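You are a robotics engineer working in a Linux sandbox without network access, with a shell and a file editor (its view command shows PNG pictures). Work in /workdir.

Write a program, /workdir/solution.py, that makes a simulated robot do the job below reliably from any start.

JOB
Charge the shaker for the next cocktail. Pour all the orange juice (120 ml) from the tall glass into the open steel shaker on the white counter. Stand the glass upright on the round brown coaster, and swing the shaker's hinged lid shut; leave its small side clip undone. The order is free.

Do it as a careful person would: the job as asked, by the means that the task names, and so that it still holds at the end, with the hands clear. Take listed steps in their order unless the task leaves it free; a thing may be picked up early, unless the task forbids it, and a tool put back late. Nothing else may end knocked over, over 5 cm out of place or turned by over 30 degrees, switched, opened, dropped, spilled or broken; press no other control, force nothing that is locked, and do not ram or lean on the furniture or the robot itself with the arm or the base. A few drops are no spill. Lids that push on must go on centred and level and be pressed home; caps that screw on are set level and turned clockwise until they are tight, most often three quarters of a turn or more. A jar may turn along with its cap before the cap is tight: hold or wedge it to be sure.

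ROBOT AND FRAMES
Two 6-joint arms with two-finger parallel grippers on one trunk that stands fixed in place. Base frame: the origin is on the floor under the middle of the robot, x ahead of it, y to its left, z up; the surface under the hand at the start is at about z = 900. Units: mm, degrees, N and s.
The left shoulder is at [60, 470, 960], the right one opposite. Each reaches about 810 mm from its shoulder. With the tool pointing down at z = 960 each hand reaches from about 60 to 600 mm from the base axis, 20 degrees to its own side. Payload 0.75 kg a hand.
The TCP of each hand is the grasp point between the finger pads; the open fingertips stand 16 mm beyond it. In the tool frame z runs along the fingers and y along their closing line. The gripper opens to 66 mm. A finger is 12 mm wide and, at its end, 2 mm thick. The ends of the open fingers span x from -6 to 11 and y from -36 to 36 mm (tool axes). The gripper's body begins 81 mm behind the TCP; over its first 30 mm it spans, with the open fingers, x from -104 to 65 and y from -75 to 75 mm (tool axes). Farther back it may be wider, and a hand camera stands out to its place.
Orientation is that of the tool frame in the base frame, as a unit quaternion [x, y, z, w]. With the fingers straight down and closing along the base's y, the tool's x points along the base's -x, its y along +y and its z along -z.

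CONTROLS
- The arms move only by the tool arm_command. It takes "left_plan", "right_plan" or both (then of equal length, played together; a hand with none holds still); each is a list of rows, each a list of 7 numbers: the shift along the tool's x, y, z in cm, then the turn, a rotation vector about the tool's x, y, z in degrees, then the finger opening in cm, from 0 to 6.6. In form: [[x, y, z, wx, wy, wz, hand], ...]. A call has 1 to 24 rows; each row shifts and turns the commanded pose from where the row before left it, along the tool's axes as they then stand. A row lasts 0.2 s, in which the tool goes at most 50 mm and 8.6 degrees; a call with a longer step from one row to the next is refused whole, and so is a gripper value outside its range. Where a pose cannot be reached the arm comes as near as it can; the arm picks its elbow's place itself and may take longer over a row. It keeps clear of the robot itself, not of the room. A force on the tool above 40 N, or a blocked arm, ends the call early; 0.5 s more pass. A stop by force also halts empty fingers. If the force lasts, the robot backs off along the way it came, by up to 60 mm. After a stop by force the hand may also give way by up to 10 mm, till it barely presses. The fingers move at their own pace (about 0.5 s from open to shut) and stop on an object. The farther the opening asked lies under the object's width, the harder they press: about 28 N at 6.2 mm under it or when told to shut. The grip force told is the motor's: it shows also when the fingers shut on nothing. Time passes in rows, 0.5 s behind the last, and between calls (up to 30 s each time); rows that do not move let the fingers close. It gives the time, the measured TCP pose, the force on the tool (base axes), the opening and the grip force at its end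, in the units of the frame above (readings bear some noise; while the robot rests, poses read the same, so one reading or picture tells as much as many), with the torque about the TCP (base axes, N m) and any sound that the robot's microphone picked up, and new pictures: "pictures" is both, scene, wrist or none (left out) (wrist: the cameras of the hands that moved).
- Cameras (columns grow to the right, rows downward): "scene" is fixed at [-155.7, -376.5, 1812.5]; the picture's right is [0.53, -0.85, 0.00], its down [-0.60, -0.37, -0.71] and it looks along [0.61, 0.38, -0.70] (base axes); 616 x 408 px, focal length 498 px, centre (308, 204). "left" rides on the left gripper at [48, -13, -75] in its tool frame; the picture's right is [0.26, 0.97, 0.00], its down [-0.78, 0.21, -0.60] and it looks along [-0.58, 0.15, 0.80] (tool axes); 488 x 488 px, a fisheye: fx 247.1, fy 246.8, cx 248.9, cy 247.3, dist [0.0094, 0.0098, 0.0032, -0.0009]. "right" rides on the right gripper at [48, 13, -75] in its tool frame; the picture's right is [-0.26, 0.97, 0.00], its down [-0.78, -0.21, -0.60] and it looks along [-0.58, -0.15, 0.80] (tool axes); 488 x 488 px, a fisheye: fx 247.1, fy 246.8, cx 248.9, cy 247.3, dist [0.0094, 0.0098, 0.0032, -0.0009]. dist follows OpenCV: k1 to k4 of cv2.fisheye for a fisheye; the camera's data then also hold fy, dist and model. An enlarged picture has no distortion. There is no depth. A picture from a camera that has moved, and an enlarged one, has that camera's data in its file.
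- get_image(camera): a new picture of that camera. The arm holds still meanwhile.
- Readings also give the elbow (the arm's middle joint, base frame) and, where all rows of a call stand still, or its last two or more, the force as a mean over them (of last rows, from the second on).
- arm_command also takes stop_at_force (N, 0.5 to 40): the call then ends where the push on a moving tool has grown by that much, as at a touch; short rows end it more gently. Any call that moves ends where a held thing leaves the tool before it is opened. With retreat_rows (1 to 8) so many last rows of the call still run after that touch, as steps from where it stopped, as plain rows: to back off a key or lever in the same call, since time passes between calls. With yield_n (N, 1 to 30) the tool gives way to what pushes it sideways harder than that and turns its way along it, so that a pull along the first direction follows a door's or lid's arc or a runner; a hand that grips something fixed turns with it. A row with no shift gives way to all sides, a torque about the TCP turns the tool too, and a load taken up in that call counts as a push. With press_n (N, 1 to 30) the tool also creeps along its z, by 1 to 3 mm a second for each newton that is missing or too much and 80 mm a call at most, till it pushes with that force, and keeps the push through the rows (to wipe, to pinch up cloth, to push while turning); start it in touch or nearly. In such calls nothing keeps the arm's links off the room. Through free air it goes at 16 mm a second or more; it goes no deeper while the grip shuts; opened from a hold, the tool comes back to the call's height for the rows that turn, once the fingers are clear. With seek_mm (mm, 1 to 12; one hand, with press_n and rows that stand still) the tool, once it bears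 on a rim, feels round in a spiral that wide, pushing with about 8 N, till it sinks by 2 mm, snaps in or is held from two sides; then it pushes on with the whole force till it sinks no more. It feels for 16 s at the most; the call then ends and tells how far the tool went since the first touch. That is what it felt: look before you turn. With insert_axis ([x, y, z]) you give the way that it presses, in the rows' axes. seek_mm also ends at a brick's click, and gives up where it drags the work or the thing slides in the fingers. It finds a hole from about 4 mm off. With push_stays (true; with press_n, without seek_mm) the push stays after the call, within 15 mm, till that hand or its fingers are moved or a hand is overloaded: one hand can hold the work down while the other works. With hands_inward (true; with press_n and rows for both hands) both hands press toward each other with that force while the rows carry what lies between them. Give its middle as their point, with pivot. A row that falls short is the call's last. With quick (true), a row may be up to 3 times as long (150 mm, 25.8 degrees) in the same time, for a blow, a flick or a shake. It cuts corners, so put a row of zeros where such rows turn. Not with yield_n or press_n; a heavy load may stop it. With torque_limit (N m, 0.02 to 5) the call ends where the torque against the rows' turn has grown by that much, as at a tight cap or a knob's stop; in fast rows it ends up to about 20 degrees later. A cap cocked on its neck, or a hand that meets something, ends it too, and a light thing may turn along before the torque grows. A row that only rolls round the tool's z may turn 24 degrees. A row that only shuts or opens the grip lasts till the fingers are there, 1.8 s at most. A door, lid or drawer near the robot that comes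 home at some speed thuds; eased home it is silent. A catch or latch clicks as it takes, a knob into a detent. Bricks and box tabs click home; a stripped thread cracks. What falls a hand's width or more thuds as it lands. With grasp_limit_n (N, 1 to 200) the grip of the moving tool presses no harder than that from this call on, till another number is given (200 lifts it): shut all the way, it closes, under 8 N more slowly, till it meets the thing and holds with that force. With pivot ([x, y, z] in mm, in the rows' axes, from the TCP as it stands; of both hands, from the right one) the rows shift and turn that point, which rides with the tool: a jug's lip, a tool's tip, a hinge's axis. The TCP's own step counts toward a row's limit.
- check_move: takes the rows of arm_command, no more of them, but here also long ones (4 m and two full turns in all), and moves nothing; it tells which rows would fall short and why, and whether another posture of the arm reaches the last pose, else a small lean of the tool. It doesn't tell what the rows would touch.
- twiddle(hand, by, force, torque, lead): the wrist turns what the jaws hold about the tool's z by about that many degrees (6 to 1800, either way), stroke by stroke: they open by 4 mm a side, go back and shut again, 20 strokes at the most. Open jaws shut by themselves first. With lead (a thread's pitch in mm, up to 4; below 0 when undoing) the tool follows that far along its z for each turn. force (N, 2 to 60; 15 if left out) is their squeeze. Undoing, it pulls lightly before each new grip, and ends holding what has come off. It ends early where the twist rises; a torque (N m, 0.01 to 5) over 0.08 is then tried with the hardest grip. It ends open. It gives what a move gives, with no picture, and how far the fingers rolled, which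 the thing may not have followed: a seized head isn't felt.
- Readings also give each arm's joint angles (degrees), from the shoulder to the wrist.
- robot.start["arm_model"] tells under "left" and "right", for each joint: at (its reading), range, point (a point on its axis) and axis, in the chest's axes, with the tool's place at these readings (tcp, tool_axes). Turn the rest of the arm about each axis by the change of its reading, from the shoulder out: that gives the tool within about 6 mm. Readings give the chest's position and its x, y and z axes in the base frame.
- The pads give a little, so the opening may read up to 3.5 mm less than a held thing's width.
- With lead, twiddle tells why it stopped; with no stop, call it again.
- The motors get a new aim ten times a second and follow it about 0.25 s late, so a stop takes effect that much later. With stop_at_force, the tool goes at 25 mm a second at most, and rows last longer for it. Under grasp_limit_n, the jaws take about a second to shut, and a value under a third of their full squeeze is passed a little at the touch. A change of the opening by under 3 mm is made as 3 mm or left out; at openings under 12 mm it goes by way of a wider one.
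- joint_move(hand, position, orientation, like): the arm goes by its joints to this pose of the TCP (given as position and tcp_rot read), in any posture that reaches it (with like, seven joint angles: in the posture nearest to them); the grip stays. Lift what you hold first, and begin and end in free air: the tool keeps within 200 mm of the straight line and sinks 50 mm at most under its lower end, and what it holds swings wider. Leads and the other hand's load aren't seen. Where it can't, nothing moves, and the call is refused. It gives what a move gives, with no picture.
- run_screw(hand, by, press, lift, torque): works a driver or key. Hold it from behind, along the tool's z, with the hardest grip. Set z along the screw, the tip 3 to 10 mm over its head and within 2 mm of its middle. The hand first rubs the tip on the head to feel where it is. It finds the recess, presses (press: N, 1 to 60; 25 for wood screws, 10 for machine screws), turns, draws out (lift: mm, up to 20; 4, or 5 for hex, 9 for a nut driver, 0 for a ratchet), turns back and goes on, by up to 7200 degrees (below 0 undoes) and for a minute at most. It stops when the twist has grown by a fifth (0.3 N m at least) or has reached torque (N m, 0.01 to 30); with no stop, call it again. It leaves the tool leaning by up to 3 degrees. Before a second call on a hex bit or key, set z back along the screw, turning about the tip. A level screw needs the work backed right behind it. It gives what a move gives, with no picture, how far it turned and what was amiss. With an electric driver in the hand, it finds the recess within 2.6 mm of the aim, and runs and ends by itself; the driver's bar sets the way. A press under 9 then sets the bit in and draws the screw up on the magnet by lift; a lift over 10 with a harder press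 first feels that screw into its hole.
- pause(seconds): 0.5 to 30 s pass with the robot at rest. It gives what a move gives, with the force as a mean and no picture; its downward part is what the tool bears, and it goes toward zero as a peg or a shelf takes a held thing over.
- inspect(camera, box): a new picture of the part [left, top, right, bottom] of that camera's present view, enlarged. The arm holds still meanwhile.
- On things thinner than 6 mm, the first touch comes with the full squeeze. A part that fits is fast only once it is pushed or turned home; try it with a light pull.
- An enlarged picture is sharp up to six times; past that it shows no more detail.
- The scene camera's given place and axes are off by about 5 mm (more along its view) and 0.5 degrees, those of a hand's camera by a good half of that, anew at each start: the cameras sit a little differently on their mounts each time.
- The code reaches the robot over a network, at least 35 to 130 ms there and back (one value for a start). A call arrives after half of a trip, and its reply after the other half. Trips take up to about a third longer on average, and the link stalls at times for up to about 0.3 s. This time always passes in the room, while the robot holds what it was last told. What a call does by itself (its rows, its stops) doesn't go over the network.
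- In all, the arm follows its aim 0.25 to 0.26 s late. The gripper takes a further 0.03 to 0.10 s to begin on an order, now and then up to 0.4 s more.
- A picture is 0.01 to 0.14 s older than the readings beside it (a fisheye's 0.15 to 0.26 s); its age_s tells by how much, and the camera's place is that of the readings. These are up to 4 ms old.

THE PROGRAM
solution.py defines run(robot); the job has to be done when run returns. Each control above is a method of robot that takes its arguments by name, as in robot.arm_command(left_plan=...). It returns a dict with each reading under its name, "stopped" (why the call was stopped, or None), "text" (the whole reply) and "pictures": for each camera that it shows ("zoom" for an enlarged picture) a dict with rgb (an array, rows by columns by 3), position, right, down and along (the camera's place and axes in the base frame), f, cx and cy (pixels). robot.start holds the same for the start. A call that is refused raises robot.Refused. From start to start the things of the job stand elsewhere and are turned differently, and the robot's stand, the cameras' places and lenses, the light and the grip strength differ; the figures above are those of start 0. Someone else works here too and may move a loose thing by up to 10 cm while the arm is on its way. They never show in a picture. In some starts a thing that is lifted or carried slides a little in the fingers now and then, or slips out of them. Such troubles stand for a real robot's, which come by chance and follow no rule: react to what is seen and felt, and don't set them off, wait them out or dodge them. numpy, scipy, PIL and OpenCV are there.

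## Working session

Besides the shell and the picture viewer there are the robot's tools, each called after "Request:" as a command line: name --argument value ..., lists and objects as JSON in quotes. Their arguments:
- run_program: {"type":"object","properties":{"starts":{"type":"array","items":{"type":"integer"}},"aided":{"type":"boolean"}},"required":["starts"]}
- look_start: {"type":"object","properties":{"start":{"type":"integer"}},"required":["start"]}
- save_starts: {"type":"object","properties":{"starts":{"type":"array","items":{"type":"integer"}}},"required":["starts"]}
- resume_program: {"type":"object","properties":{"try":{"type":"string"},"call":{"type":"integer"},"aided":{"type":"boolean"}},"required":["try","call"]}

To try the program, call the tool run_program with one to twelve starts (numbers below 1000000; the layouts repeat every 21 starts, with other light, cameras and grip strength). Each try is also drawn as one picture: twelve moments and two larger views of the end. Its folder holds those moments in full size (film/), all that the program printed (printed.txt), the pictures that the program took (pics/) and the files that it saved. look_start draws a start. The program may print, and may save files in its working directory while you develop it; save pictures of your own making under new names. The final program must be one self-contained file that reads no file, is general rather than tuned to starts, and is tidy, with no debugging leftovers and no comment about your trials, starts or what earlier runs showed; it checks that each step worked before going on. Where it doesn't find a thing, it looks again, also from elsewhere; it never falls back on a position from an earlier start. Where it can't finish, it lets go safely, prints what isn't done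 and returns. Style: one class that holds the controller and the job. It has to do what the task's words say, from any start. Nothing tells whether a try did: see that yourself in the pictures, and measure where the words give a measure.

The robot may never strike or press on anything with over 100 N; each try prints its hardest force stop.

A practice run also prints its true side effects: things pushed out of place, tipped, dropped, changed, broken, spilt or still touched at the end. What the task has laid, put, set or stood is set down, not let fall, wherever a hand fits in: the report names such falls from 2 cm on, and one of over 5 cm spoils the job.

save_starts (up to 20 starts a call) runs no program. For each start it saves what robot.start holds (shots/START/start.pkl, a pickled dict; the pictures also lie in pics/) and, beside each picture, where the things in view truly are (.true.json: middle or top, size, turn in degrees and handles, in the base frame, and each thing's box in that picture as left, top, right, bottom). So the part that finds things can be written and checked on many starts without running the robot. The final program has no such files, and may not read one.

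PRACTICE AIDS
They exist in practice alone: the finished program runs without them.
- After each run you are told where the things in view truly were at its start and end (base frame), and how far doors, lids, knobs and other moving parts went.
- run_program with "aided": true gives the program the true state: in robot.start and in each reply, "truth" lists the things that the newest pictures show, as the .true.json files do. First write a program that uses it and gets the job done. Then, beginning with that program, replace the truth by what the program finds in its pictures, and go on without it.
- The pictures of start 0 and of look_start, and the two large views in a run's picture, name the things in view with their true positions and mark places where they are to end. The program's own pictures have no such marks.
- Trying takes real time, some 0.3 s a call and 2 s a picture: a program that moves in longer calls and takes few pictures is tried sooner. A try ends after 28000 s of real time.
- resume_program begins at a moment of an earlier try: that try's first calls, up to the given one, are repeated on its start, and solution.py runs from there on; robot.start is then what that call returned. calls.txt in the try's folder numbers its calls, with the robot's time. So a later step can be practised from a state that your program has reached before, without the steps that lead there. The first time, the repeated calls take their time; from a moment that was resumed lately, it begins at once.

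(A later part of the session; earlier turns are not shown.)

```bash
cd /workdir/dev; cat p4_motion.py
```

```text
    # ---------------------------------------------------------------- moving the arms

    def note(self, reply):
        """Take in a reply's readings. The further an arm has moved, the less its known error can be trusted."""
        for hand in HANDS:
            if hand + "_position" in reply:
                travel = np.abs(self.joints_of(reply, hand) - self.joints_of(self.readings[hand], hand)).max()
                self.cover[BLOCK[hand], BLOCK[hand]] += np.diag(DRIFT) ** 2 * min(travel / 40.0, 1.0)
                self.readings[hand] = reply
        return reply

    def send(self, hand, aims):
        """One call, with a row for each of these joint aims. Tells whether it ran to its end."""
        tools = self.forward(hand, np.vstack([self.command[hand], aims]))
        steps = np.linalg.inv(tools[:-1]) @ tools[1:]
        rows = np.column_stack([steps[:, :3, 3] / 10.0, self.spin_of(steps[:, :3, :3]), [self.opening[hand]] * len(steps)])
        reply = self.note(self.robot.arm_command(**{hand + "_plan": rows.tolist()}))
        self.command[hand] = self.joints_of(reply, hand) if reply["stopped"] else aims[-1]
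        self.clicked = self.clicked or "click" in (reply.get("heard") or "")
        if self.holder == hand and reply[hand + "_width"] < 10.0 * GRIP + 2.5:
            self.let_go(COUNTER, 12.0)
            raise RuntimeError("the glass slipped out of the fingers")
        return not reply["stopped"]

    def let_go(self, height, spread):
        """From now on the glass is taken to stand by itself, at this height under where it was held."""
        foot = self.place_of("glass")[:2, 3]
        self.holder = None
        self.forget("glass", [*foot, height, 0.0, 0.0, 0.0], [spread, spread, 3.0, 1.5, 1.5, 0.1])

    def aim_for(self, hand, joints, motion):
        """The joint angles to command for true ones, allowing for the soft joints' sag and their friction."""
        reach = np.linalg.norm((self.forward(hand, joints)[..., :3, 3] - SHOULDER[hand])[..., :2], axis=-1, keepdims=True)
        load = (self.holder == hand) * (1.0 if self.juice else 0.65)
        sag, friction = (np.array(base) + reach / 600.0 * np.array(slope) for base, slope in (SAG, FRICTION))
        give = sag + load * reach / 600.0 * np.array(LOAD_SAG) + friction * np.clip(motion / 0.15, -1.0, 1.0)
        return joints - self.state[BLOCK[hand]] + give + self.lag[hand]

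    @staticmethod
    def resample(path, lengths, shares):
        """The points at these shares of a path whose legs have these lengths."""
        ends = np.concatenate([[0.0], np.cumsum(lengths + 1e-6)])
        return np.column_stack([np.interp(shares * ends[-1], ends, column) for column in path.T])

    def play(self, hand, path, speed, turn_speed):
        """Send the arm along true joint angles, easing in and out of each call. Tells whether it got to the end."""
        legs = np.stack([path[:-1], path[1:]], 1)
        aims = np.vstack([self.command[hand], self.aim_for(hand, legs, np.diff(legs, axis=1)).reshape(-1, 6)])
        tools = self.forward(hand, aims)
        steps = np.linalg.inv(tools[:-1]) @ tools[1:]
        rows = np.max([np.linalg.norm(steps[:, :3, 3], axis=1) / speed, np.abs(np.diff(aims, axis=0)).max(1) / 45.0,
                       np.linalg.norm(self.spin_of(steps[:, :3, :3]), axis=1) / turn_speed], 0) / 0.2
        calls = int(rows.sum() / 22.0) + 1
        count = int(rows.sum() / calls) + 2 + (speed > 100.0)
        pace = np.tile(np.minimum(np.minimum(np.arange(count), np.arange(count)[::-1]) + 1.0, 2.0 + (speed > 100.0)), calls)
        return all(self.send(hand, batch) for batch in np.split(self.resample(aims, rows, np.cumsum(pace) / pace.sum()), calls))

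    def glide(self, hand, joints, speed, turn_speed, tries=4):
        """Take the arm through these true joint angles. Speeds are in mm and degrees a second.

        The joints' friction alone can trip the force stop of a stretched arm, where shoulder and elbow work against
        each other. It then goes on in short steps, in which both raise the hand and lower it by turns.
        """
        path = way = np.vstack([self.joints(hand), joints])
        for _ in range(tries):
            if self.play(hand, way, speed, turn_speed):
                return
            if self.joints(hand)[2] > 85.0:
                break
            lengths = np.abs(np.diff(path, axis=0) / [8.0, 2.0, 3.0, 20.0, 10.0, 20.0]).max(1)
            path = self.resample(path, lengths, np.linspace(0.0, 1.0, int(lengths.sum()) + 2))
            path = np.vstack([self.joints(hand), path[np.abs(path[:-1] - self.joints(hand)).max(1).argmin() + 1:]])
            corners = (path[:-1] + path[1:]) / 2.0
            corners[:, 1:3] = np.minimum(path[:-1], path[1:])[:, 1:3] - 0.2
            way = np.insert(path, np.arange(1, len(path)), corners, axis=0)
        raise RuntimeError(f"the {hand} arm was stopped")

    def travel(self, hand, joints):
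        self.lag[hand] = np.zeros(6)
        self.glide(hand, self.route(hand, joints), 150.0 if self.holder == hand else 190.0, 36.0)
        if np.abs(self.joints(hand) - joints).max() > 15.0:
            self.command[hand] = self.joints_for(hand, self.forward(hand, self.command[hand]))
            raise RuntimeError(f"the {hand} arm took another posture")

    def park(self, hand):
        posture = CARRY if self.holder == hand else self.home[hand] + self.state[BLOCK[hand]]
        if np.abs(self.joints(hand) - posture).max() > 8.0:
            self.travel(hand, posture)

    def joints_for(self, hand, poses):
        """Joints for tool poses, with the wrist bent the way that it is now."""
        joints = self.inverse(hand, np.asarray(poses), 1 if self.joints(hand)[4] > 0 else -1)
        if not np.isfinite(joints).all():
            raise RuntimeError(f"that is out of the {hand} arm's reach")
        return joints

    def follow(self, hand, poses, speed=90.0, turn_speed=30.0, tries=4):
        """Take the tool through these true poses."""
        self.glide(hand, self.joints_for(hand, np.reshape(poses, (-1, 4, 4))), speed, turn_speed, tries)

    def settle(self, hand, pose, tolerance=3.0, tries=3):
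        """The soft joints stop short of their aim: aim further by what is missing."""
        for _ in range(tries):
            if (np.abs((np.linalg.inv(pose) @ self.tool(hand))[:3, 3]) < tolerance).all():
                break
            self.lag[hand] = np.clip(self.lag[hand] + 0.8 * (self.joints_for(hand, pose) - self.joints(hand)), -2.0, 2.0)
            self.follow(hand, pose)

    def hold_still(self, hand, rows):
        self.send(hand, [self.command[hand]] * rows)

    def set_fingers(self, hand, opening):
        if opening != self.opening[hand]:
            self.opening[hand] = opening
            self.hold_still(hand, 3)

    # ---------------------------------------------------------------- finding the things

    def look(self, camera):
        reply = self.note(self.robot.get_image(camera=camera))
        return self.make_view(camera, reply["pictures"][camera])

    def enlarge(self, camera, centre, extent):
        """An enlarged picture of what lies within `extent` of a point."""
        view = self.blank_view(camera)
        whole = view["picture"]
        point = self.carry(np.linalg.inv(self.camera_pose(view, self.state)), np.array([centre]))[0]
        size = np.array(whole["rgb"].shape[1::-1])
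        half = max(whole["f"] * extent / np.linalg.norm(point), 34.0)
        if half > 0.3 * size[1]:
            return self.look(camera)
        pixel = np.clip(self.project(whole, point), half, size - half)
        reply = self.robot.inspect(camera=camera, box=[int(value) for value in (*(pixel - half), *(pixel + half))])
        return self.make_view(camera, reply["pictures"]["zoom"])

    def close_up(self, camera, name, margin=0.0):
        centre = self.carry(self.place_of(name), np.array([UP * CENTRE[name]]))[0]
        return self.enlarge(camera, centre, EXTENT[name] + margin)

    def cameras_on(self, name):
        """The cameras that should show a good part of a thing, the best first."""
        shares = {}
        for camera in CAMERAS:
            view = self.blank_view(camera)
            shares[camera] = self.visible_outline(name, view, self.seen_pose(name, view, self.state))[2]
        return sorted((camera for camera in shares if shares[camera] > 0.3), key=lambda camera: -round(shares[camera], 1))

    def find(self, name, views):
        """Search whole pictures for a thing, and examine the likeliest places enlarged. Tells whether it was found."""
        guesses, seen = [], []
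        for view in views:
            for guess in self.candidates(name, view, SEARCH_LOW, SEARCH_HIGH, 5):
                pose = self.pose(guess[:3], self.turn(2, guess[5]))
                pose = np.linalg.inv(self.camera_pose(view, self.state)) @ pose
                if self.visible_outline(name, dict(view, searching=True), pose)[2] > 0.4:
                    guesses.append((guess[6] * (1.3 if view["camera"] == "scene" else 1.0), view["camera"], guess[:3]))
        for _, camera, foot in sorted(guesses, key=lambda guess: -guess[0]):
            if len(seen) < 4 and all(camera != other or np.linalg.norm(foot - place) > 30.0 for other, place in seen):
                seen.append((camera, foot))
                result = self.match(name, self.enlarge(camera, foot + UP * CENTRE[name], EXTENT[name] + 20.0), foot, 40.0)
                if result["share"] > 0.45 and result["mark"] > SURE_MARK[name]:
                    self.accept(result)
                    self.known.add(name)
                    return True
        return False

    def search(self, *names):
        """Search the counter for things: from here, then with each hand in turn on a lookout. Tells what is missing."""
        views = [self.look(camera) for camera in CAMERAS]
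        missing = [name for name in names if not self.find(name, views)]
        for turn, hand in ((turn, hand) for turn in LOOKOUT_TURNS for hand in HANDS):
            if missing:
                self.park(HANDS[hand == "left"])
                self.travel(hand, ((CARRY if self.holder == hand else LOOKOUT) + turn * np.eye(6)[0]) * JOINT_SIGN[hand])
                views = [self.look(camera) for camera in ("scene", hand)]
                missing = [name for name in missing if not self.find(name, views)]
        return missing

    def check(self, name, cameras=None):
        """Look whether a thing is still where it was, and follow it if not. Tells how far it went, or None if unseen."""
        before = self.place_of(name)
        for camera in cameras or self.cameras_on(name):
            view = self.close_up(camera, name)
            result = self.fit(name, view)
            if result["mark"] < SURE_MARK[name] or result["surprise"] > 4.0:
                gone = result["mark"] < LEAST_MARK[name]
                view = self.close_up(camera, name, 100.0) if gone else view
                moved = self.match(name, view, before[:3, 3], 110.0 if gone else 15.0)
                if moved["share"] > 0.4 and moved["mark"] > max(result["mark"] + 0.08, SURE_MARK[name] - 0.1):
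                    result = moved
            if result["mark"] > LEAST_MARK[name] and result["share"] > 0.25:
                self.accept(result)
                after = self.place_of(name)
                if name != "shaker":
                    return np.linalg.norm(after[:3, 3] - before[:3, 3])
                if camera == "scene" and result["share"] > 0.7:
                    self.lid = self.read_lid(view)
                return np.linalg.norm(self.carry(after, HINGE[None]) - self.carry(before, HINGE[None]))
        return None

    def locate(self, name):
        """Make sure of a thing's place."""
        if (name not in self.known or self.check(name) is None) and self.search(name):
            raise RuntimeError(f"the {name} cannot be found")

    def confirm(self, name, cameras=None):
        """Go on only if a thing is seen about where it was."""
        moved = self.check(name, cameras)
        if moved is None or moved > 15.0:
            raise RuntimeError(f"the {name} is not where it was")

    def survey(self):
        for hand in HANDS:
            self.accept(self.fit("fingers", self.make_view(hand, self.robot.start["pictures"][hand])))
        self.search(*THINGS)
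```

```bash
cd /workdir/dev; cat p5_job.py; cat p9_dev.py; cat build.sh
```

```text
    # ---------------------------------------------------------------- handling the glass

    def check_grip(self):
        """See how the glass sits in the fingers: it may have slid or swung. Gives the view that showed it."""
        self.grip, spread = self.grip_now(), [6.0, 1.5, 8.0, 1.5, 5.0, 0.1]
        self.forget("glass", np.zeros(6), spread)
        for camera in (self.holder, "scene"):
            view = self.close_up(camera, "glass", 40.0)
            result = self.fit("glass", view)
            if result["mark"] < SURE_MARK["glass"] - 0.1:
                slid = self.best_fit("glass", view, np.outer([-15.0, -30.0, -45.0, -60.0, -75.0], np.eye(6)[2]), spread)
                result = slid if slid["mark"] > result["mark"] + 0.1 else result
            if result["mark"] > LEAST_MARK["glass"] and result["share"] > 0.3:
                self.accept(result)
                return view
        raise RuntimeError("the glass cannot be seen in the fingers")

    def grip_is_sound(self):
        return np.linalg.norm(np.linalg.inv(self.grip_now())[:3, 3] - GRIP_POINT) < 22.0

    def confirm_grip(self):
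        view = self.check_grip()
        if not self.grip_is_sound():
            raise RuntimeError("the glass has slid in the fingers")
        return view

    def take_glass(self, plan):
        hand, grip, bearing = plan["hand"], plan["grip"], plan["bearing"]
        foot = self.place_of("glass")[:3, 3]

        def pose(back, up=0.0):
            return self.stand_path(foot, grip, bearing, [(back, up)])[0]

        self.park(HANDS[hand == "left"])
        self.set_fingers(hand, OPEN)
        self.travel(hand, plan["joints"][0])
        back = APPROACH
        try:
            for back, up, tolerance in ((APPROACH, 30.0, 60.0), (72.0, 0.0, 6.0), (42.0, 0.0, 1.0), (22.0, 0.0, 0.9)):
                for _ in range(4):
                    self.follow(hand, pose(back, up), 60.0)
                    self.settle(hand, pose(back, up), np.array([4.0, 0.7 * tolerance, 4.0]) if tolerance < 9 else 8.0)
                    moved = self.check("glass", [hand])
                    if moved is None or moved > 25.0:
                        raise RuntimeError("the glass is not where it was")
                    foot = self.place_of("glass")[:3, 3]
                    if abs((np.linalg.inv(self.tool(hand)) @ pose(0.0))[1, 3]) < tolerance:
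                        break
            self.follow(hand, pose(0.0), 40.0)
            self.set_fingers(hand, GRIP)
            if abs(self.readings[hand][hand + "_width"] - 2.0 * GLASS_RADIUS + 2.5) > 4.0:
                raise RuntimeError("the fingers missed the glass")
        except RuntimeError:
            self.set_fingers(hand, OPEN)
            self.follow(hand, [pose(back), pose(APPROACH)], 50.0)
            raise
        self.glass_stood = foot
        self.grip, self.holder = np.linalg.inv(self.tool(hand)) @ self.place_of("glass"), hand
        self.forget("glass", np.zeros(6))
        self.follow(hand, pose(0.0, 70.0), 70.0)
        self.confirm_grip()

    def lower_glass(self, foot, bearing):
        """Lower the held glass onto a place until it stops sinking, let go and draw back."""
        hand, up = self.holder, 40.0

        def pose(back, up):
            return self.stand_path(foot, grip, bearing, [(back, up)])[0]

        def height():
            return self.place_of("glass")[2, 3] - foot[2]

        self.check_grip()
        grip = self.grip_now()
        self.follow(hand, pose(0.0, up))
        self.settle(hand, pose(0.0, up))
        while up > -30.0 and height() - up < 16.0 and height() > -9.0:
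            before = height()
            step = np.clip(before - 7.0, 3.5, 30.0)
            up -= step
            self.follow(hand, pose(0.0, up), 35.0, tries=1)
            if height() < 9.0 and before - height() < 0.35 * step:
                break
        if height() > 9.0:
            self.check_grip()
        if height() > 12.0:
            self.follow(hand, pose(0.0, 70.0))
            raise RuntimeError("the glass did not come down")
        self.let_go(foot[2], 4.0)
        self.set_fingers(hand, OPEN)
        self.follow(hand, [pose(0.0, up + 3.0), pose(30.0, up + 3.0), pose(RETREAT, up + 15.0)], 45.0)

    def put_down(self, taker, grip):
        """Stand the held glass on the counter, where a hand can take it with this grip."""
        for name in ("shaker", "coaster"):
            self.check(name)
        plan = self.feasible([self.plan_relay(taker, grip)])
        self.travel(self.holder, plan["joints"][-1])
        self.lower_glass(plan["foot"], plan["bearing"])
        self.check("glass", [plan["hand"]])

    def hold_for(self, cost_of):
        """Get the glass into the hand and grip that suit a step best; by way of the other hand where needed."""
        if not self.holder:
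            self.locate("glass")
        foot, choices = self.place_of("glass")[:3, 3], []
        for hand in HANDS:
            for grip in map(self.grip_for, GRIP_PITCHES):
                take = RELAY_COST if self.holder else self.plan_stand(hand, foot, grip, APPROACH)["cost"]
                choices.append((min(take, RELAY_COST) + cost_of(hand, grip), take >= RELAY_COST, hand, grip))
        cost, relayed, hand, grip = min(choices, key=lambda choice: choice[0])
        if not np.isfinite(cost):
            raise RuntimeError("neither arm gets there")
        if self.holder and self.grip_is_sound() and cost_of(self.holder, self.grip_now()) <= cost + 6.0:
            return
        if relayed and not self.holder:
            self.take_glass(self.feasible(self.plan_stand(giver, foot, self.grip_for(pitch), APPROACH)
                                          for giver in HANDS for pitch in GRIP_PITCHES))
        if relayed:
            self.put_down(hand, grip)
        self.take_glass(self.feasible([self.plan_stand(hand, self.place_of("glass")[:3, 3], grip, APPROACH)]))

    @staticmethod
    def feasible(plans):
        plan = min(plans, key=lambda plan: plan["cost"])
        if not np.isfinite(plan["cost"]):
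            raise RuntimeError("there is no room or reach for it")
        return plan

    # ---------------------------------------------------------------- the job

    def coaster_top(self):
        return self.place_of("coaster")[:3, 3] + UP * COASTER_HEIGHT

    def plan_coaster(self, hand, grip):
        return self.plan_stand(hand, self.coaster_top(), grip, RETREAT)

    def pour_juice(self):
        for name in ("shaker", "coaster"):
            self.locate(name)
        self.hold_for(lambda hand, grip: self.plan_pour(hand, grip)["cost"]
                      + min(self.plan_coaster(hand, grip)["cost"], RELAY_COST))
        hand = self.holder
        self.locate("shaker")
        plan = self.feasible([self.plan_pour(hand, self.grip_now())])

        def tip(goal, turn_speed):
            tilt = self.tilt(self.place_of("glass"))
            tilts = np.linspace(tilt, goal, int(abs(goal - tilt) / 5.0) + 2)[1:]
            poses = self.pour_path(self.grip_now(), plan["bearing"], plan["side"], plan["offset"], tilts)
            self.follow(hand, poses, 60.0, turn_speed)
            self.settle(hand, poses[-1], 5.0, 2)

        self.park(HANDS[hand == "left"])
        self.travel(hand, plan["joints"][0])
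        self.confirm("shaker")
        full = self.orange_level(self.confirm_grip())
        for _ in range(2):
            try:
                tip(20.0, 25.0)
                tip(42.0, 25.0)
                if (self.check("shaker") or 0.0) > 15.0:
                    raise RuntimeError("the shaker is not where it was")
                for goal, turn_speed in ((56.0, 20.0), (78.0, 8.0), (96.0, 7.0), (POUR[-1, 0], 12.0)):
                    tip(goal, turn_speed)
                self.hold_still(hand, 15)
                self.juice = False
            finally:
                if self.holder:
                    tip(0.0, 30.0)
            if self.orange_level(self.check_grip()) < 0.6 * full:
                break

    def stand_glass(self):
        self.locate("coaster")
        self.hold_for(lambda hand, grip: self.plan_coaster(hand, grip)["cost"])
        hand = self.holder
        plan = self.feasible([self.plan_coaster(hand, self.grip_now())])
        self.park(HANDS[hand == "left"])
        self.travel(hand, plan["joints"][-1])
        if (self.check("coaster") or 0.0) > 15.0:
            raise RuntimeError("the coaster is not where it was")
        self.lower_glass(self.coaster_top(), plan["bearing"])
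        self.check("glass", [hand])
        self.park(hand)
        for name in ("glass", "coaster"):
            self.locate(name)

    def shut_lid(self):
        self.locate("shaker")
        plan = self.feasible(map(self.plan_lid, HANDS))
        hand = plan["hand"]

        def path(angles, away=0.0, lift=0.0):
            return self.lid_path(plan["bearing"], plan["pitch"], plan["stroke"], np.array(angles, float), away, lift)

        self.park(HANDS[hand == "left"])
        self.set_fingers(hand, SHUT)
        self.travel(hand, plan["joints"][0])
        self.confirm("shaker")
        self.settle(hand, path([self.lid], 1.0)[0])
        self.check("shaker", [hand])
        self.clicked = False
        self.follow(hand, path([self.lid], 0.3), 40.0)
        self.follow(hand, path(np.linspace(self.lid, min(self.lid, 15.0), 10)), 45.0)
        self.settle(hand, path([15.0])[0], 5.0, 1)
        for depth in range(0, 24, 4):
            if not self.clicked:
                self.follow(hand, path([0.0], lift=6.0 - depth), 20.0, tries=1)
        self.lid = 0.0
        self.follow(hand, path([0.0], lift=45.0), 60.0)
        self.park(hand)
        self.set_fingers(hand, OPEN)
        self.locate("shaker")

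    def glass_stands(self):
        """Whether the glass was last seen standing wholly on the coaster."""
        return (not self.holder and {"glass", "coaster"} <= self.known
                and np.linalg.norm(self.place_of("glass")[:3, 3] - self.coaster_top()) < COASTER_RADIUS - GLASS_RADIUS)

    def clear_away(self):
        """Set a held glass down, take the hands out of the way and look at how things stand."""
        if self.holder:
            self.put_down(self.holder, self.grip_now())
        for hand in HANDS:
            self.park(hand)
        for name in ("glass", "coaster", "shaker"):
            self.locate(name)

    def attempt(self, step):
        """Try a step, and tell whether it came to its end."""
        try:
            step()
        except (RuntimeError, self.robot.Refused) as setback:
            print(f"Setback in {step.__name__}: {setback}")
            return False
        return True

    def run(self):
        steps = (("pour the juice into the shaker", self.pour_juice, lambda: not self.juice),
                 ("stand the glass on the coaster", self.stand_glass, self.glass_stands),
                 ("shut the lid", self.shut_lid, lambda: self.lid < 3.0))
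        self.attempt(self.survey)
        for _ in range(2):
            for _, step, done in steps:
                for _ in range(ATTEMPTS):
                    if not done():
                        self.attempt(step)
                if self.juice:
                    break
            clear = any(self.attempt(self.clear_away) for _ in range(ATTEMPTS))
            left = [task for task, _, done in steps if not done()] + ["clear the hands away and check the result"] * (not clear)
            if not left:
                return
        print("Not done: " + "; ".join(left))


def run(robot):
    ShakerJob(robot).run()


import pickle, time, traceback, builtins
NM={'glass':'tall glass','coaster':'coaster','shaker':'shaker','measure':'spirit measure','lid':'lid','clip':'clip'}
MODE='@MODE@'
class Spy:
    def __init__(s,r): s.r=r; s.start=r.start; s.Refused=r.Refused; s.T={}; s.n=0; s.t=0; s.job=None; s.out=open('dev.txt','w'); s.calls=[]; s.see(r.start)
    def say(s,*a): builtins.print('[%d %.0fs]'%(s.n,s.t),*a,file=s.out,flush=True)
    def see(s,rep):
        s.t=rep.get('time',s.t)
        for t in rep.get('truth',None) or []:
            for k,v in NM.items():
                if t['name'].endswith(v):
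                    o=s.T.get(k); s.T[k]=t; held=k=='glass' and s.job and s.job.holder
                    if o and not held and k not in('lid','clip') and (np.linalg.norm(np.subtract(o['centre'],t['centre']))>2.5 or abs(o['tilt']-t['tilt'])>2): s.say('TRUTH moved',k,o['centre'],t['centre'],'yaw',o['yaw'],t['yaw'],'tilt',t['tilt'])
                    if o and k in('lid','clip') and abs(o['now']-t['now'])>.9: s.say('TRUTH',k,o['now'],t['now'])
    def __getattr__(s,name):
        f=getattr(s.r,name)
        def g(**k):
            try: rep=f(**k)
            except s.Refused as e: s.say('REFUSED',name,str(e)[:200]); raise
            s.n+=1; s.see(rep); s.calls.append((name,k,{a:b for a,b in rep.items() if a not in('pictures','text')}))
            if rep.get('stopped'): s.say('STOP',name,rep['stopped'][:90])
            for l in rep.get('text','').split('\n'):
                if l.startswith('sound') or 'heard' in l or 'microphone' in l or 'short' in l: s.say('TEXT',l[:200])
            return rep
        return g
class Dev(ShakerJob):
    def __init__(s,r): super().__init__(r); s.log=[]; s.depth=0; r.job=s
    def err(s,name,state):
        t=s.robot.T.get(name)
        if not t: return ''
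        P=s.thing_pose(name,s.readings,state); c=s.carry(P,np.array([{'glass':[0,0,75.],'coaster':[0,0,3.],'shaker':[0,5,82.],'measure':[0,0,44.]}[name]]))[0]
        o='err %s'%np.round(c-t['centre']).astype(int)
        if name=='shaker': o+=' yaw %.0f'%((s.bearing(P[:3,0])-t['yaw']+180)%360-180)
        if name=='glass': o+=' tilt %.0f/%.0f'%(s.tilt(P),t['tilt'])
        return o
    def fit(s,name,view):
        if not s.depth: s.keep('fit',name,view)
        r=super().fit(name,view)
        if not s.depth: s.robot.say('  fit',name,view['camera'],'m %.2f sh %.2f su %.1f'%(r['mark'],r['share'],r['surprise']),s.err(name,r['state']))
        return r
    def keep(s,what,name,view,*a):
        if 'png' not in view: view['png']=dict(view['picture'],rgb=cv2.imencode('.png',view['picture']['rgb'])[1])
        s.log.append(dict(what=what,name=name,n=s.robot.n,camera=view['camera'],picture=view['png'],args=a,truth=dict(s.robot.T),
            job={k:(getattr(s,k).copy() if hasattr(getattr(s,k),'copy') else getattr(s,k)) for k in('state','cover','known','holder','grip','juice','lid')},
            readings={h:{a:b for a,b in view['readings'][h].items() if a.startswith(h)} for h in HANDS}))
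    def match(s,name,view,c,reach):
        s.keep('match',name,view,c,reach); s.depth+=1; r=super().match(name,view,c,reach); s.depth-=1
        s.robot.say('  match',name,view['camera'],reach,'m %.2f sh %.2f'%(r['mark'],r['share']),s.err(name,r['state'])); return r
    def best_fit(s,name,view,*a):
        s.depth+=1; r=super().best_fit(name,view,*a); s.depth-=1
        if not s.depth: s.robot.say('  slides',name,view['camera'],'m %.2f sh %.2f'%(r['mark'],r['share']),s.err(name,r['state']))
        return r
    def read_lid(s,view):
        a=super().read_lid(view); s.robot.say('  lid read',a,'true',s.robot.T.get('lid',{}).get('now')); return a
    def orange_level(s,view):
        a=super().orange_level(view); s.robot.say('  orange %.2f'%a); return a
    def travel(s,hand,joints):
        try: super().travel(hand,joints)
        finally: s.robot.say(' travel',hand,np.round(joints).astype(int),'off',np.round(s.joints(hand)-joints,1))
    def feasible(s,plans):
        p=ShakerJob.feasible(plans); s.robot.say(' plan',{k:(round(float(v)) if not isinstance(v,str) else v) for k,v in p.items() if k in('hand','cost','gap','bearing','side','offset','pitch')},p['stroke'][[0,3,5]].astype(int) if 'stroke' in p else '',p['joints'][0].round().astype(int),p['joints'][-1].round().astype(int)); return p
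def traced(name):
    def g(s,*a,**k):
        s.robot.say(name,*[x for x in a if isinstance(x,str)])
        return getattr(ShakerJob,name)(s,*a,**k)
    return g
    
for n in 'survey search take_glass lower_glass put_down pour_juice stand_glass shut_lid clear_away'.split(): f=traced(n); f.__name__=n; setattr(Dev,n,f)
def run(robot):
    global print
    spy=Spy(robot); J=Dev(spy); t0=time.process_time(); print=lambda *a: spy.say('PRINT',*a)
    try: J.survey() if MODE=='survey' else J.run()
    except Exception: spy.say('CRASH',traceback.format_exc()); builtins.print('CRASH')
    spy.say('cpu %.0f'%(time.process_time()-t0))
    pickle.dump(dict(log=J.log,calls=spy.calls,start=robot.start),open('log.pkl','wb'))
#!/bin/sh
cd /workdir/dev; cat p0_head.py p1_geometry.py p2_vision.py p3_plan.py p4_motion.py p5_job.py > final.py
if [ "$1" = final ]; then cp final.py ../solution.py; else cat final.py p9_dev.py | sed "s/@MODE@/$1/" > ../solution.py; fi
cp final.py tmp.py; python -m py_compile ../solution.py && python -m pyflakes final.py 2>/dev/null; wc -l final.py
```

```bash
cd /workdir/runs; cat 012_start4/dev.txt | cut -c1-170
```

```text
[0 0s] survey
[0 0s]   fit fingers left m 0.98 sh 1.00 su 1.1 
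[0 0s]   fit fingers right m 0.97 sh 1.00 su 2.1 
[0 0s] search glass shaker coaster measure
[4 0s]   match glass scene 40.0 m 0.91 sh 1.00 err [ 4 12  0] tilt 0/0
[5 0s]   match shaker scene 40.0 m 0.30 sh 1.00 err [-341 -405    0] yaw 0
[6 0s]   match shaker scene 40.0 m 0.73 sh 1.00 err [ 5 17  0] yaw 1
[7 0s]   match coaster scene 40.0 m 0.93 sh 1.00 err [ 6 16  0]
[8 0s]   match measure scene 40.0 m 0.70 sh 1.00 err [ 5 17  0]
[8 0s] pour_juice
[9 0s]   fit shaker scene m 0.73 sh 1.00 su 0.3 err [ 3 16  0] yaw 1
[9 0s]   lid read 95.0 true 95.0
[10 0s]   fit coaster scene m 0.93 sh 1.00 su 0.9 err [ 4 14 -1]
[11 0s]   fit glass scene m 0.91 sh 1.00 su 0.5 err [ 3 13  0] tilt 0/0
[11 0s]  plan {'cost': 1, 'hand': 'left', 'gap': 32, 'bearing': -70}  [-39  20 106  58 -37 -45] [-45  32  76  79 -25 -72]
[11 0s] take_glass
[12 15s]  travel left [-39  20 106  58 -37 -45] off [ 0.2 -0.4 -0.2  0.5  0.1  0.3]
[14 16s]   fit glass left m 0.77 sh 1.00 su 2.3 err [ 9 10  0] tilt 0/0
[17 19s]   fit glass left m 0.76 sh 1.00 su 1.4 err [ 7 10  0] tilt 0/0
[19 21s]   fit glass left m 0.81 sh 1.00 su 1.0 err [ 8 10  0] tilt 0/0
[21 23s]   fit glass left m 0.81 sh 1.00 su 1.1 err [ 8 10  0] tilt 0/0
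[25 28s]   fit glass left m 0.76 sh 0.99 su 0.6 err [ 8 11 -1] tilt 0/0
[26 28s]   fit shaker scene m 0.73 sh 1.00 su 0.3 err [ 9 13  0] yaw 1
[26 28s]   lid read 95.0 true 95.0
[26 28s]  plan {'cost': 4, 'hand': 'left', 'gap': 21, 'bearing': 9, 'side': -78, 'offset': 0}  [-28   2  99  84  36 -92] [-39  23  76  88  76  21]
[27 34s]  travel left [-28   2  99  84  36 -92] off [ 0.1 -0.4 -0.5 -0.6 -0.1  0.4]
[28 34s]   fit shaker scene m 0.72 sh 1.00 su 0.2 err [ 8 13  0] yaw 1
[28 34s]   lid read 95.0 true 95.0
[29 34s]   fit glass left m 0.63 sh 0.91 su 1.4 err [ 5  8 -7] tilt 2/3
[29 34s]   orange 0.92
[33 39s]   fit shaker scene m 0.71 sh 1.00 su 0.2 err [ 8 13  0] yaw 1
[33 39s]   lid read 95.0 true 95.0
[40 60s]   fit glass left m 0.72 sh 0.83 su 0.9 err [ 6  9 -9] tilt 2/3
[40 60s]   orange 0.00
[40 60s] stand_glass
[41 60s]   fit coaster scene m 0.93 sh 1.00 su 0.6 err [ 8 10 -1]
[41 60s] put_down right
[42 60s]   fit shaker scene m 0.72 sh 1.00 su 0.2 err [ 9 13  0] yaw 1
[42 60s]   lid read 95.0 true 95.0
[43 60s]   fit coaster scene m 0.93 sh 1.00 su 0.5 err [ 8 10 -1]
[43 60s]  plan {'cost': 2, 'hand': 'left', 'gap': 39, 'bearing': -70}  [-41  25  95  62 -32 -51] [-45  33  73  84 -24 -78]
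[44 66s]  travel left [-45  33  73  84 -24 -78] off [ 0.2 -0.7  0.2  0.9  0.   0. ]
[44 66s] lower_glass
[45 66s]   fit glass left m 0.65 sh 0.79 su 0.8 err [ 9  9 -6] tilt 2/2
[54 78s] TRUTH moved glass [475.0, -71.0, 976.0] [474.0, -67.0, 975.0] yaw -108.0 -108.0 tilt 0
[56 81s]   fit glass left m 0.59 sh 1.00 su 1.4 err [12  2  1] tilt 2/0
[56 81s]  plan {'cost': 14, 'hand': 'right', 'gap': 13, 'bearing': 110}  [ 13  46  63 -97 -94  70] [ 24  43  61 -94 -84  76]
[56 81s] take_glass
[57 86s]  travel left [ -1 -19  92   3 107   1] off [ 0.1 -0.5  0.  -0.1 -0.3  0.3]
[59 95s]  travel right [ 13  46  63 -97 -94  70] off [ 0.  -0.5  0.  -0.6  0.1  0. ]
[61 96s]   fit glass right m 0.47 sh 1.00 su 2.8 err [11  4  0] tilt 1/0
[61 96s]   match glass right 15.0 m 0.51 sh 1.00 err [-4 22  0] tilt 0/0
[64 99s]   fit glass right m 0.43 sh 1.00 su 1.6 err [11  3  1] tilt 1/0
[64 99s]   match glass right 15.0 m 0.61 sh 0.97 err [12 -4  0] tilt 0/0
[66 101s]   fit glass right m 0.65 sh 1.00 su 1.8 err [13 -5  0] tilt 0/0
[69 103s]   fit glass right m 0.52 sh 0.96 su 0.6 err [13 -6  0] tilt 0/0
[69 103s]   match glass right 15.0 m 0.51 sh 0.92 err [12 -5  1] tilt 0/0
[73 109s]   fit glass right m 0.62 sh 0.76 su 1.8 err [ 15  -9 -13] tilt 2/1
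[73 109s]  plan {'cost': 1, 'hand': 'right', 'gap': 34, 'bearing': 14}  [ 43  23 101  51 -38 -40] [ 39  30  81  64 -28 -57]
[75 118s]  travel right [ 39  30  81  64 -28 -57] off [ 0.  -0.4 -0.3  0.1 -0.2 -0.3]
[76 118s]   fit coaster scene m 0.93 sh 0.50 su 0.3 err [ 8 12 -1]
[76 118s] lower_glass
[77 118s]   fit glass right m 0.70 sh 0.75 su 0.9 err [ 13 -13 -16] tilt 3/4
[88 131s] TRUTH moved glass [610.0, -111.0, 986.0] [608.0, -108.0, 981.0] yaw 149.0 149.0 tilt 0
[89 134s] TRUTH moved glass [608.0, -108.0, 981.0] [601.0, -112.0, 981.0] yaw 149.0 162.0 tilt 0
[89 134s] TRUTH moved coaster [613.0, -137.0, 903.0] [611.0, -139.0, 903.0] yaw -170.0 -168.0 tilt 0
[90 134s]   fit glass right m 0.68 sh 1.00 su 1.3 err [ 25 -12  -2] tilt 1/0
[91 139s]  travel right [ -2 -19  91   4 107   1] off [ 0.  -0.2  0.3  0.  -0.2  0.1]
[92 139s]   fit glass scene m 0.66 sh 1.00 su 6.9 err [14  5  2] tilt 2/0
[92 139s]   match glass scene 15.0 m 0.73 sh 1.00 err [ 8 14 -6] tilt 0/0
[93 139s]   fit coaster scene m 0.37 sh 0.72 su 0.4 err [18 12 -1]
[94 139s]   match coaster scene 110.0 m 0.93 sh 0.67 err [16 10  0]
[94 139s] stand_glass
[95 139s]   fit coaster scene m 0.93 sh 0.72 su 0.9 err [16 10  0]
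[96 139s]   fit glass scene m 0.68 sh 1.00 su 0.8 err [14  5  2] tilt 2/0
[96 139s]  plan {'cost': 1, 'hand': 'right', 'gap': 29, 'bearing': 21}  [ 43  18 113  34 -41 -25] [ 38  29  85  43 -25 -39]
[96 139s] take_glass
[97 145s]  travel right [ 43  18 113  34 -41 -25] off [-0.1 -0.5 -0.4  0.1  0.2 -0.6]
[99 146s]   fit glass right m 0.60 sh 0.93 su 1.0 err [14  5  2] tilt 2/0
[102 149s]   fit glass right m 0.60 sh 1.00 su 2.0 err [14  5  2] tilt 2/0
[104 151s]   fit glass right m 0.57 sh 1.00 su 1.0 err [14  5  2] tilt 2/0
[106 152s]   fit glass right m 0.52 sh 0.97 su 0.8 err [14  5  2] tilt 2/0
[106 152s]   match glass right 15.0 m 0.63 sh 0.86 err [ 6  0 -6] tilt 0/0
[110 158s]   fit glass right m 0.60 sh 0.80 su 1.1 err [ 6  2 -9] tilt 3/2
[110 158s]  plan {'cost': 1, 'hand': 'right', 'gap': 33, 'bearing': 13}  [ 42  23 101  52 -38 -41] [ 38  30  81  66 -27 -59]
[111 160s]  travel right [ 38  30  81  66 -27 -59] off [ 0.  -1.3  0.   0.3 -0.  -0.6]
[112 160s]   fit coaster scene m 0.80 sh 0.50 su 1.2 err [15 10  0]
[112 160s] lower_glass
[113 160s]   fit glass right m 0.64 sh 0.82 su 1.0 err [ 6  0 -4] tilt 1/3
[124 175s]   fit glass right m 0.66 sh 1.00 su 2.3 err [13  2  1] tilt 2/0
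[125 180s]  travel right [ -1 -19  92   3 108   2] off [ 0.4  0.1  0.  -0.3 -0.2  0.2]
[126 180s]   fit glass scene m 0.72 sh 1.00 su 2.6 err [13  4  4] tilt 1/0
[127 180s]   fit coaster scene m 0.80 sh 0.77 su 2.0 err [14  8  0]
[127 180s] shut_lid
[128 180s]   fit shaker scene m 0.72 sh 1.00 su 0.2 err [17 11  1] yaw 1
[128 180s]   lid read 95.0 true 95.0
[128 180s]  plan {'cost': 25, 'hand': 'left', 'gap': 16, 'bearing': -63, 'pitch': -5} [-28 -25  34] [  1  45  48  83 -64 -84] [  -7   21   72  132  -61 -109]
[131 190s]  travel left [  1  45  48  83 -64 -84] off [ 0.1  0.  -1.2  0.7 -0.2 -0.7]
[132 190s]   fit shaker scene m 0.70 sh 1.00 su 0.2 err [17 11  1] yaw 1
[132 190s]   lid read 95.0 true 95.0
[134 191s]   fit shaker left m 0.71 sh 0.30 su 2.3 err [13 11  1] yaw 1
[135 193s] TRUTH lid 95.0 90.6
[136 197s] TRUTH lid 90.6 10.0
[137 199s] TRUTH lid 10.0 -0.0
[137 199s] TEXT heard: click
[140 209s]  travel left [ -1 -19  92   2 108   1] off [ 0.2  0.3 -0.5  0.  -0.1  0.3]
[142 210s]   fit shaker scene m 0.64 sh 1.00 su 0.8 err [12 12  1] yaw 2
[142 210s]   lid read 0.0 true -0.0
[142 210s] clear_away
[143 210s]   fit glass scene m 0.71 sh 1.00 su 0.6 err [11  4  4] tilt 0/0
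[144 210s]   fit coaster scene m 0.87 sh 0.77 su 1.7 err [12  8  0]
[145 210s]   fit shaker scene m 0.64 sh 1.00 su 0.7 err [12 12  1] yaw 2
[145 210s]   lid read 0.0 true -0.0
[145 210s] cpu 19
```

```bash
cd /workdir/runs; awk '/stand_glass/{f=1} f' 012_start3/dev.txt | cut -c1-170; echo; awk '/stand_glass/{f=1} f' 012_start8/dev.txt | cut -c1-170
```

```text
[44 70s] stand_glass
[45 70s]   fit coaster scene m 0.92 sh 1.00 su 1.0 err [-4 -4 -1]
[45 70s] put_down right
[46 70s]   fit shaker scene m 0.71 sh 1.00 su 0.2 err [-6 -1  1] yaw -0
[46 70s]   lid read 95.0 true 95.0
[47 70s]   fit coaster scene m 0.92 sh 1.00 su 0.7 err [-4 -4 -2]
[47 70s]  plan {'cost': 2, 'hand': 'left', 'gap': 21, 'bearing': -60}  [-60  13 122   0 -38   0] [-60  19 103   0 -25   0]
[49 82s]  travel left [-60  19 103   0 -25   0] off [ 0.1 -0.4 -0.5  0.2  0.8  0.6]
[49 82s] lower_glass
[50 82s]   fit glass left m 0.63 sh 0.79 su 0.8 err [-5 -7  1] tilt 1/2
[60 96s]   fit glass left m 0.64 sh 1.00 su 1.5 err [ -2 -11   1] tilt 2/0
[60 96s]  plan {'cost': 10, 'hand': 'right', 'gap': 18, 'bearing': 120}  [  19   34   86   80   97 -121] [  31   29   87   86   86 -116]
[60 96s] take_glass
[61 102s]  travel left [  0 -19  91  -2 108   0] off [-0.3 -0.3 -0.3  0.  -0.2 -0.2]
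[62 107s]  travel right [  19   34   86   80   97 -121] off [-0.2 -0.3 -0.7 -1.  -0.3  0.5]
[64 108s]   fit glass right m 0.55 sh 1.00 su 3.4 err [-2 -7  0] tilt 2/0
[66 111s]   fit glass right m 0.49 sh 1.00 su 2.6 err [ 0 -5 -1] tilt 2/0
[66 111s]   match glass right 15.0 m 0.51 sh 1.00 err [ 2 -9  0] tilt 0/0
[69 114s]   fit glass right m 0.30 sh 1.00 su 3.3 err [ 1 -4 -1] tilt 3/0
[70 114s]   match glass right 110.0 m 0.57 sh 0.86 err [  5 -14   0] tilt 0/0
[72 116s]   fit glass right m 0.56 sh 1.00 su 1.0 err [  6 -13   0] tilt 0/0
[74 118s]   fit glass right m 0.53 sh 0.91 su 0.7 err [  6 -13   0] tilt 0/0
[74 118s]   match glass right 15.0 m 0.53 sh 0.87 err [  6 -13   0] tilt 0/0
[78 123s]   fit glass right m 0.58 sh 0.80 su 0.6 err [  6 -12  -2] tilt 0/0
[78 123s]  plan {'cost': 0, 'hand': 'right', 'gap': 26, 'bearing': 25}  [ 25   8 129   0 -42   0] [ 25  14 111   0 -29   0]
[80 131s]  travel right [ 25  14 111   0 -29   0] off [-0.2 -0.6 -0.1  0.3  0.5 -0.7]
[80 131s] lower_glass
[81 131s]   fit glass right m 0.61 sh 0.80 su 0.5 err [  0 -14   7] tilt 1/3
[89 142s]   fit glass right m 0.62 sh 1.00 su 1.4 err [ -1 -12   0] tilt 1/0
[90 147s]  travel right [ -3 -20  91   0 111  -2] off [-0.2 -0.6  0.1  0.  -0.2 -0.1]
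[91 147s]   fit glass scene m 0.86 sh 1.00 su 3.3 err [-3 -6  1] tilt 1/0
[92 147s]   fit coaster scene m 0.92 sh 0.75 su 0.7 err [-2 -5 -2]
[92 147s] shut_lid
[93 147s]   fit shaker scene m 0.70 sh 1.00 su 0.2 err [-4 -2  1] yaw -0
[93 147s]   lid read 95.0 true 95.0
[93 147s]  plan {'cost': 2, 'hand': 'left', 'gap': 17, 'bearing': -33, 'pitch': 25} [ 0  0 40] [-60  21  65  42  39 -47] [-42  18  77  14  34 -17]
[95 154s]  travel left [-60  21  65  42  39 -47] off [-0.3 -0.  -0.7  0.1  0.7  0.6]
[96 154s]   fit shaker scene m 0.70 sh 0.91 su 0.2 err [-4 -3  1] yaw -0
[96 154s]   lid read 95.0 true 95.0
[98 156s]   fit shaker left m 0.63 sh 0.32 su 1.4 err [-4 -2  1] yaw -0
[99 158s] TRUTH lid 95.0 92.1
[100 163s] TRUTH lid 92.1 9.6
[101 165s] TRUTH lid 9.6 -0.0
[101 165s] TEXT heard: click
[103 171s]  travel left [  1 -20  91  -3 109   0] off [-0.3  0.1 -0.1  0.  -0.5 -0.2]
[105 173s]   fit shaker scene m 0.64 sh 1.00 su 0.3 err [-4 -2  1] yaw -0
[105 173s]   lid read 2.5 true -0.0
[105 173s] clear_away
[106 173s]   fit glass scene m 0.85 sh 1.00 su 0.4 err [-3 -5  1] tilt 1/0
[107 173s]   fit coaster scene m 0.92 sh 0.75 su 0.6 err [-2 -5 -2]
[108 173s]   fit shaker scene m 0.64 sh 1.00 su 0.3 err [-4 -2  1] yaw -0
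[108 173s]   lid read 2.5 true -0.0
[108 173s] cpu 15

[49 65s] stand_glass
[50 65s]   fit coaster scene m 0.90 sh 1.00 su 1.0 err [ 8 -2 -1]
[50 65s] put_down right
[51 65s]   fit shaker scene m 0.74 sh 1.00 su 0.2 err [5 1 1] yaw 1
[51 65s]   lid read 95.0 true 95.0
[52 65s]   fit coaster scene m 0.91 sh 1.00 su 0.8 err [ 8 -2 -1]
[52 65s]  plan {'cost': 2, 'hand': 'left', 'gap': 21, 'bearing': -56}  [-66  14 120 -17 -39  11] [-65  20 101 -20 -26  17]
[53 71s]  travel left [-65  20 101 -20 -26  17] off [ 0.1 -0.5 -0.1 -0.4 -0.   0.9]
[53 71s] lower_glass
[54 71s]   fit glass left m 0.64 sh 0.85 su 0.3 err [ 6 -1  0] tilt 1/1
[64 85s]   fit glass left m 0.68 sh 1.00 su 1.3 err [ 9 -5  1] tilt 2/0
[64 85s]  plan {'cost': 12, 'hand': 'right', 'gap': 16, 'bearing': 120}  [  18   32   90   79   98 -123] [  31   27   91   86   87 -117]
[64 85s] take_glass
[65 91s]  travel left [  0 -19  91   0 108   0] off [ 0.  -0.4 -0.3  0.1  0.  -0.1]
[66 96s]  travel right [  18   32   90   79   98 -123] off [-0.2 -0.8  0.1 -0.5 -0.4  0.4]
[68 97s]   fit glass right m 0.58 sh 1.00 su 2.2 err [ 9 -4  3] tilt 1/0
[70 99s]   fit glass right m 0.58 sh 1.00 su 1.0 err [ 9 -4  3] tilt 1/0
[74 103s]   fit glass right m 0.59 sh 1.00 su 1.3 err [ 9 -4  3] tilt 1/0
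[76 104s]   fit glass right m 0.44 sh 0.94 su 1.3 err [ 9 -4  3] tilt 1/0
[76 104s]   match glass right 15.0 m 0.58 sh 0.84 err [ 11 -12   0] tilt 0/0
[80 109s]   fit glass right m 0.64 sh 0.79 su 0.4 err [ 12 -11  -3] tilt 1/0
[80 109s]  plan {'cost': 0, 'hand': 'right', 'gap': 29, 'bearing': 18}  [ 18  13 120   0 -37  -1] [ 18  19 101   0 -24  -1]
[82 117s]  travel right [ 18  19 101   0 -24  -1] off [ 0.1 -0.8 -0.3  1.   0.7 -1. ]
[83 117s]   fit coaster scene m 0.87 sh 0.52 su 0.4 err [ 8  0 -1]
[83 117s] lower_glass
[84 117s]   fit glass right m 0.60 sh 0.79 su 0.5 err [  8 -17 -11] tilt 1/1
[96 133s]   fit glass right m 0.59 sh 1.00 su 1.7 err [ 14 -16  -1] tilt 2/0
[97 138s]  travel right [ -1 -19  91  -3 108  -1] off [-0.1  0.1  0.1  0.2  0.   0. ]
[98 138s]   fit glass scene m 0.80 sh 1.00 su 5.0 err [10 -6  2] tilt 1/0
[98 138s]   match glass scene 15.0 m 0.84 sh 1.00 err [ 9  2 -6] tilt 0/0
[99 138s]   fit coaster scene m 0.92 sh 0.77 su 0.4 err [11 -5 -1]
[99 138s] shut_lid
[100 138s]   fit shaker scene m 0.74 sh 1.00 su 0.2 err [11 -1  1] yaw 1
[100 138s]   lid read 95.0 true 95.0
[100 138s]  plan {'cost': 4, 'hand': 'left', 'gap': 24, 'bearing': -69, 'pitch': 25} [ 0  0 60] [-13  17  71 -60  60  72] [-29  -5 108 -47  44  66]
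[102 144s]  travel left [-13  17  71 -60  60  72] off [-0.1 -0.5 -0.6  0.9 -0.1 -0.4]
[103 144s]   fit shaker scene m 0.74 sh 1.00 su 0.2 err [11 -1  1] yaw 1
[103 144s]   lid read 95.0 true 95.0
[105 146s]   fit shaker left m 0.64 sh 0.19 su 2.3 err [ 7 -2  1] yaw 1
[107 153s] TRUTH lid 95.0 11.4
[108 155s] TRUTH lid 11.4 -0.0
[108 155s] TEXT heard: click
[110 161s]  travel left [  0 -20  92   1 107   0] off [-0.1 -0.2 -0.4  0.2  0.1 -0.1]
[112 163s]   fit shaker scene m 0.66 sh 1.00 su 0.3 err [11 -1  1] yaw 1
[112 163s]   lid read 0.0 true -0.0
[112 163s] clear_away
[113 163s]   fit glass scene m 0.81 sh 1.00 su 0.6 err [10 -6  3] tilt 1/0
[114 163s]   fit coaster scene m 0.92 sh 0.77 su 0.3 err [11 -5 -2]
[115 163s]   fit shaker scene m 0.66 sh 1.00 su 0.3 err [12 -1  1] yaw 0
[115 163s]   lid read 0.0 true -0.0
[115 163s] cpu 17
```

```bash
cd /workdir/dev; cat replay.py | head -50; python replay.py 012_start8:76,84,96 012_start3:69,81 012_start4:61,77,113
```

```text
import pickle,sys,numpy as np,cv2
import final
from final import *
def load(run):
    return pickle.load(open(f'/workdir/runs/{run}/log.pkl','rb'))
def job(D,e,cls=ShakerJob):
    class R: start=D['start']
    J=cls(R)
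    for k,v in e['job'].items(): setattr(J,k,v.copy() if hasattr(v,'copy') else v)
    J.readings=dict(e['readings'])
    pic=dict(e['picture'],rgb=cv2.imdecode(e['picture']['rgb'],1))
    return J,J.make_view(e['camera'],pic)
def overlay(J,name,view,results,size=420,gamma=.7):
    im=view['picture']['rgb']; k=size/im.shape[0]
    im=cv2.resize((255*(im/255.)**gamma).astype(np.uint8),None,fx=k,fy=k,interpolation=cv2.INTER_AREA if k<1 else cv2.INTER_CUBIC)
    for st,col in zip(results,[(0,255,0),(255,0,255),(0,200,255)]):
        P=J.seen_pose(name,view,st); ed,o,sh=J.visible_outline(name,view,P)
        if len(ed):
            for p in J.draw(view,P,ed)[0]: cv2.circle(im,(int((p[0]+.5)*k),int((p[1]+.5)*k)),1,col,-1)
    return im[:,:size] if im.shape[1]<=size else im
def sheet(ims,path,cols=3):
    h=max(i.shape[0] for i in ims); w=max(i.shape[1] for i in ims)
    S=np.zeros((h*((len(ims)+cols-1)//cols),w*cols,3),np.uint8)
    for n,i in enumerate(ims): S[n//cols*h:n//cols*h+i.shape[0],n%cols*w:n%cols*w+i.shape[1]]=i
    cv2.imwrite(path,S[...,::-1])
if __name__=='__main__':
    ims=[]
    for a in sys.argv[1:]:
        run,ns=a.split(':'); D=load(run)
        for n in map(int,ns.split(',')):
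            for e in D['log']:
                if e['n']==n and e['name']!='fingers':
                    J,v=job(D,e)
                    r=J.fit(e['name'],v) if e['what']=='fit' else J.match(e['name'],v,*e['args'])
                    im=overlay(J,e['name'],v,[r['state']]).copy()
                    cv2.putText(im,'%s:%d %s %.2f sh%.2f'%(run[4:],n,e['name'],r['mark'],r['share']),(4,14),0,.5,(255,255,0),1); ims.append(im)
    sheet(ims,'/tmp/replay.png')
```

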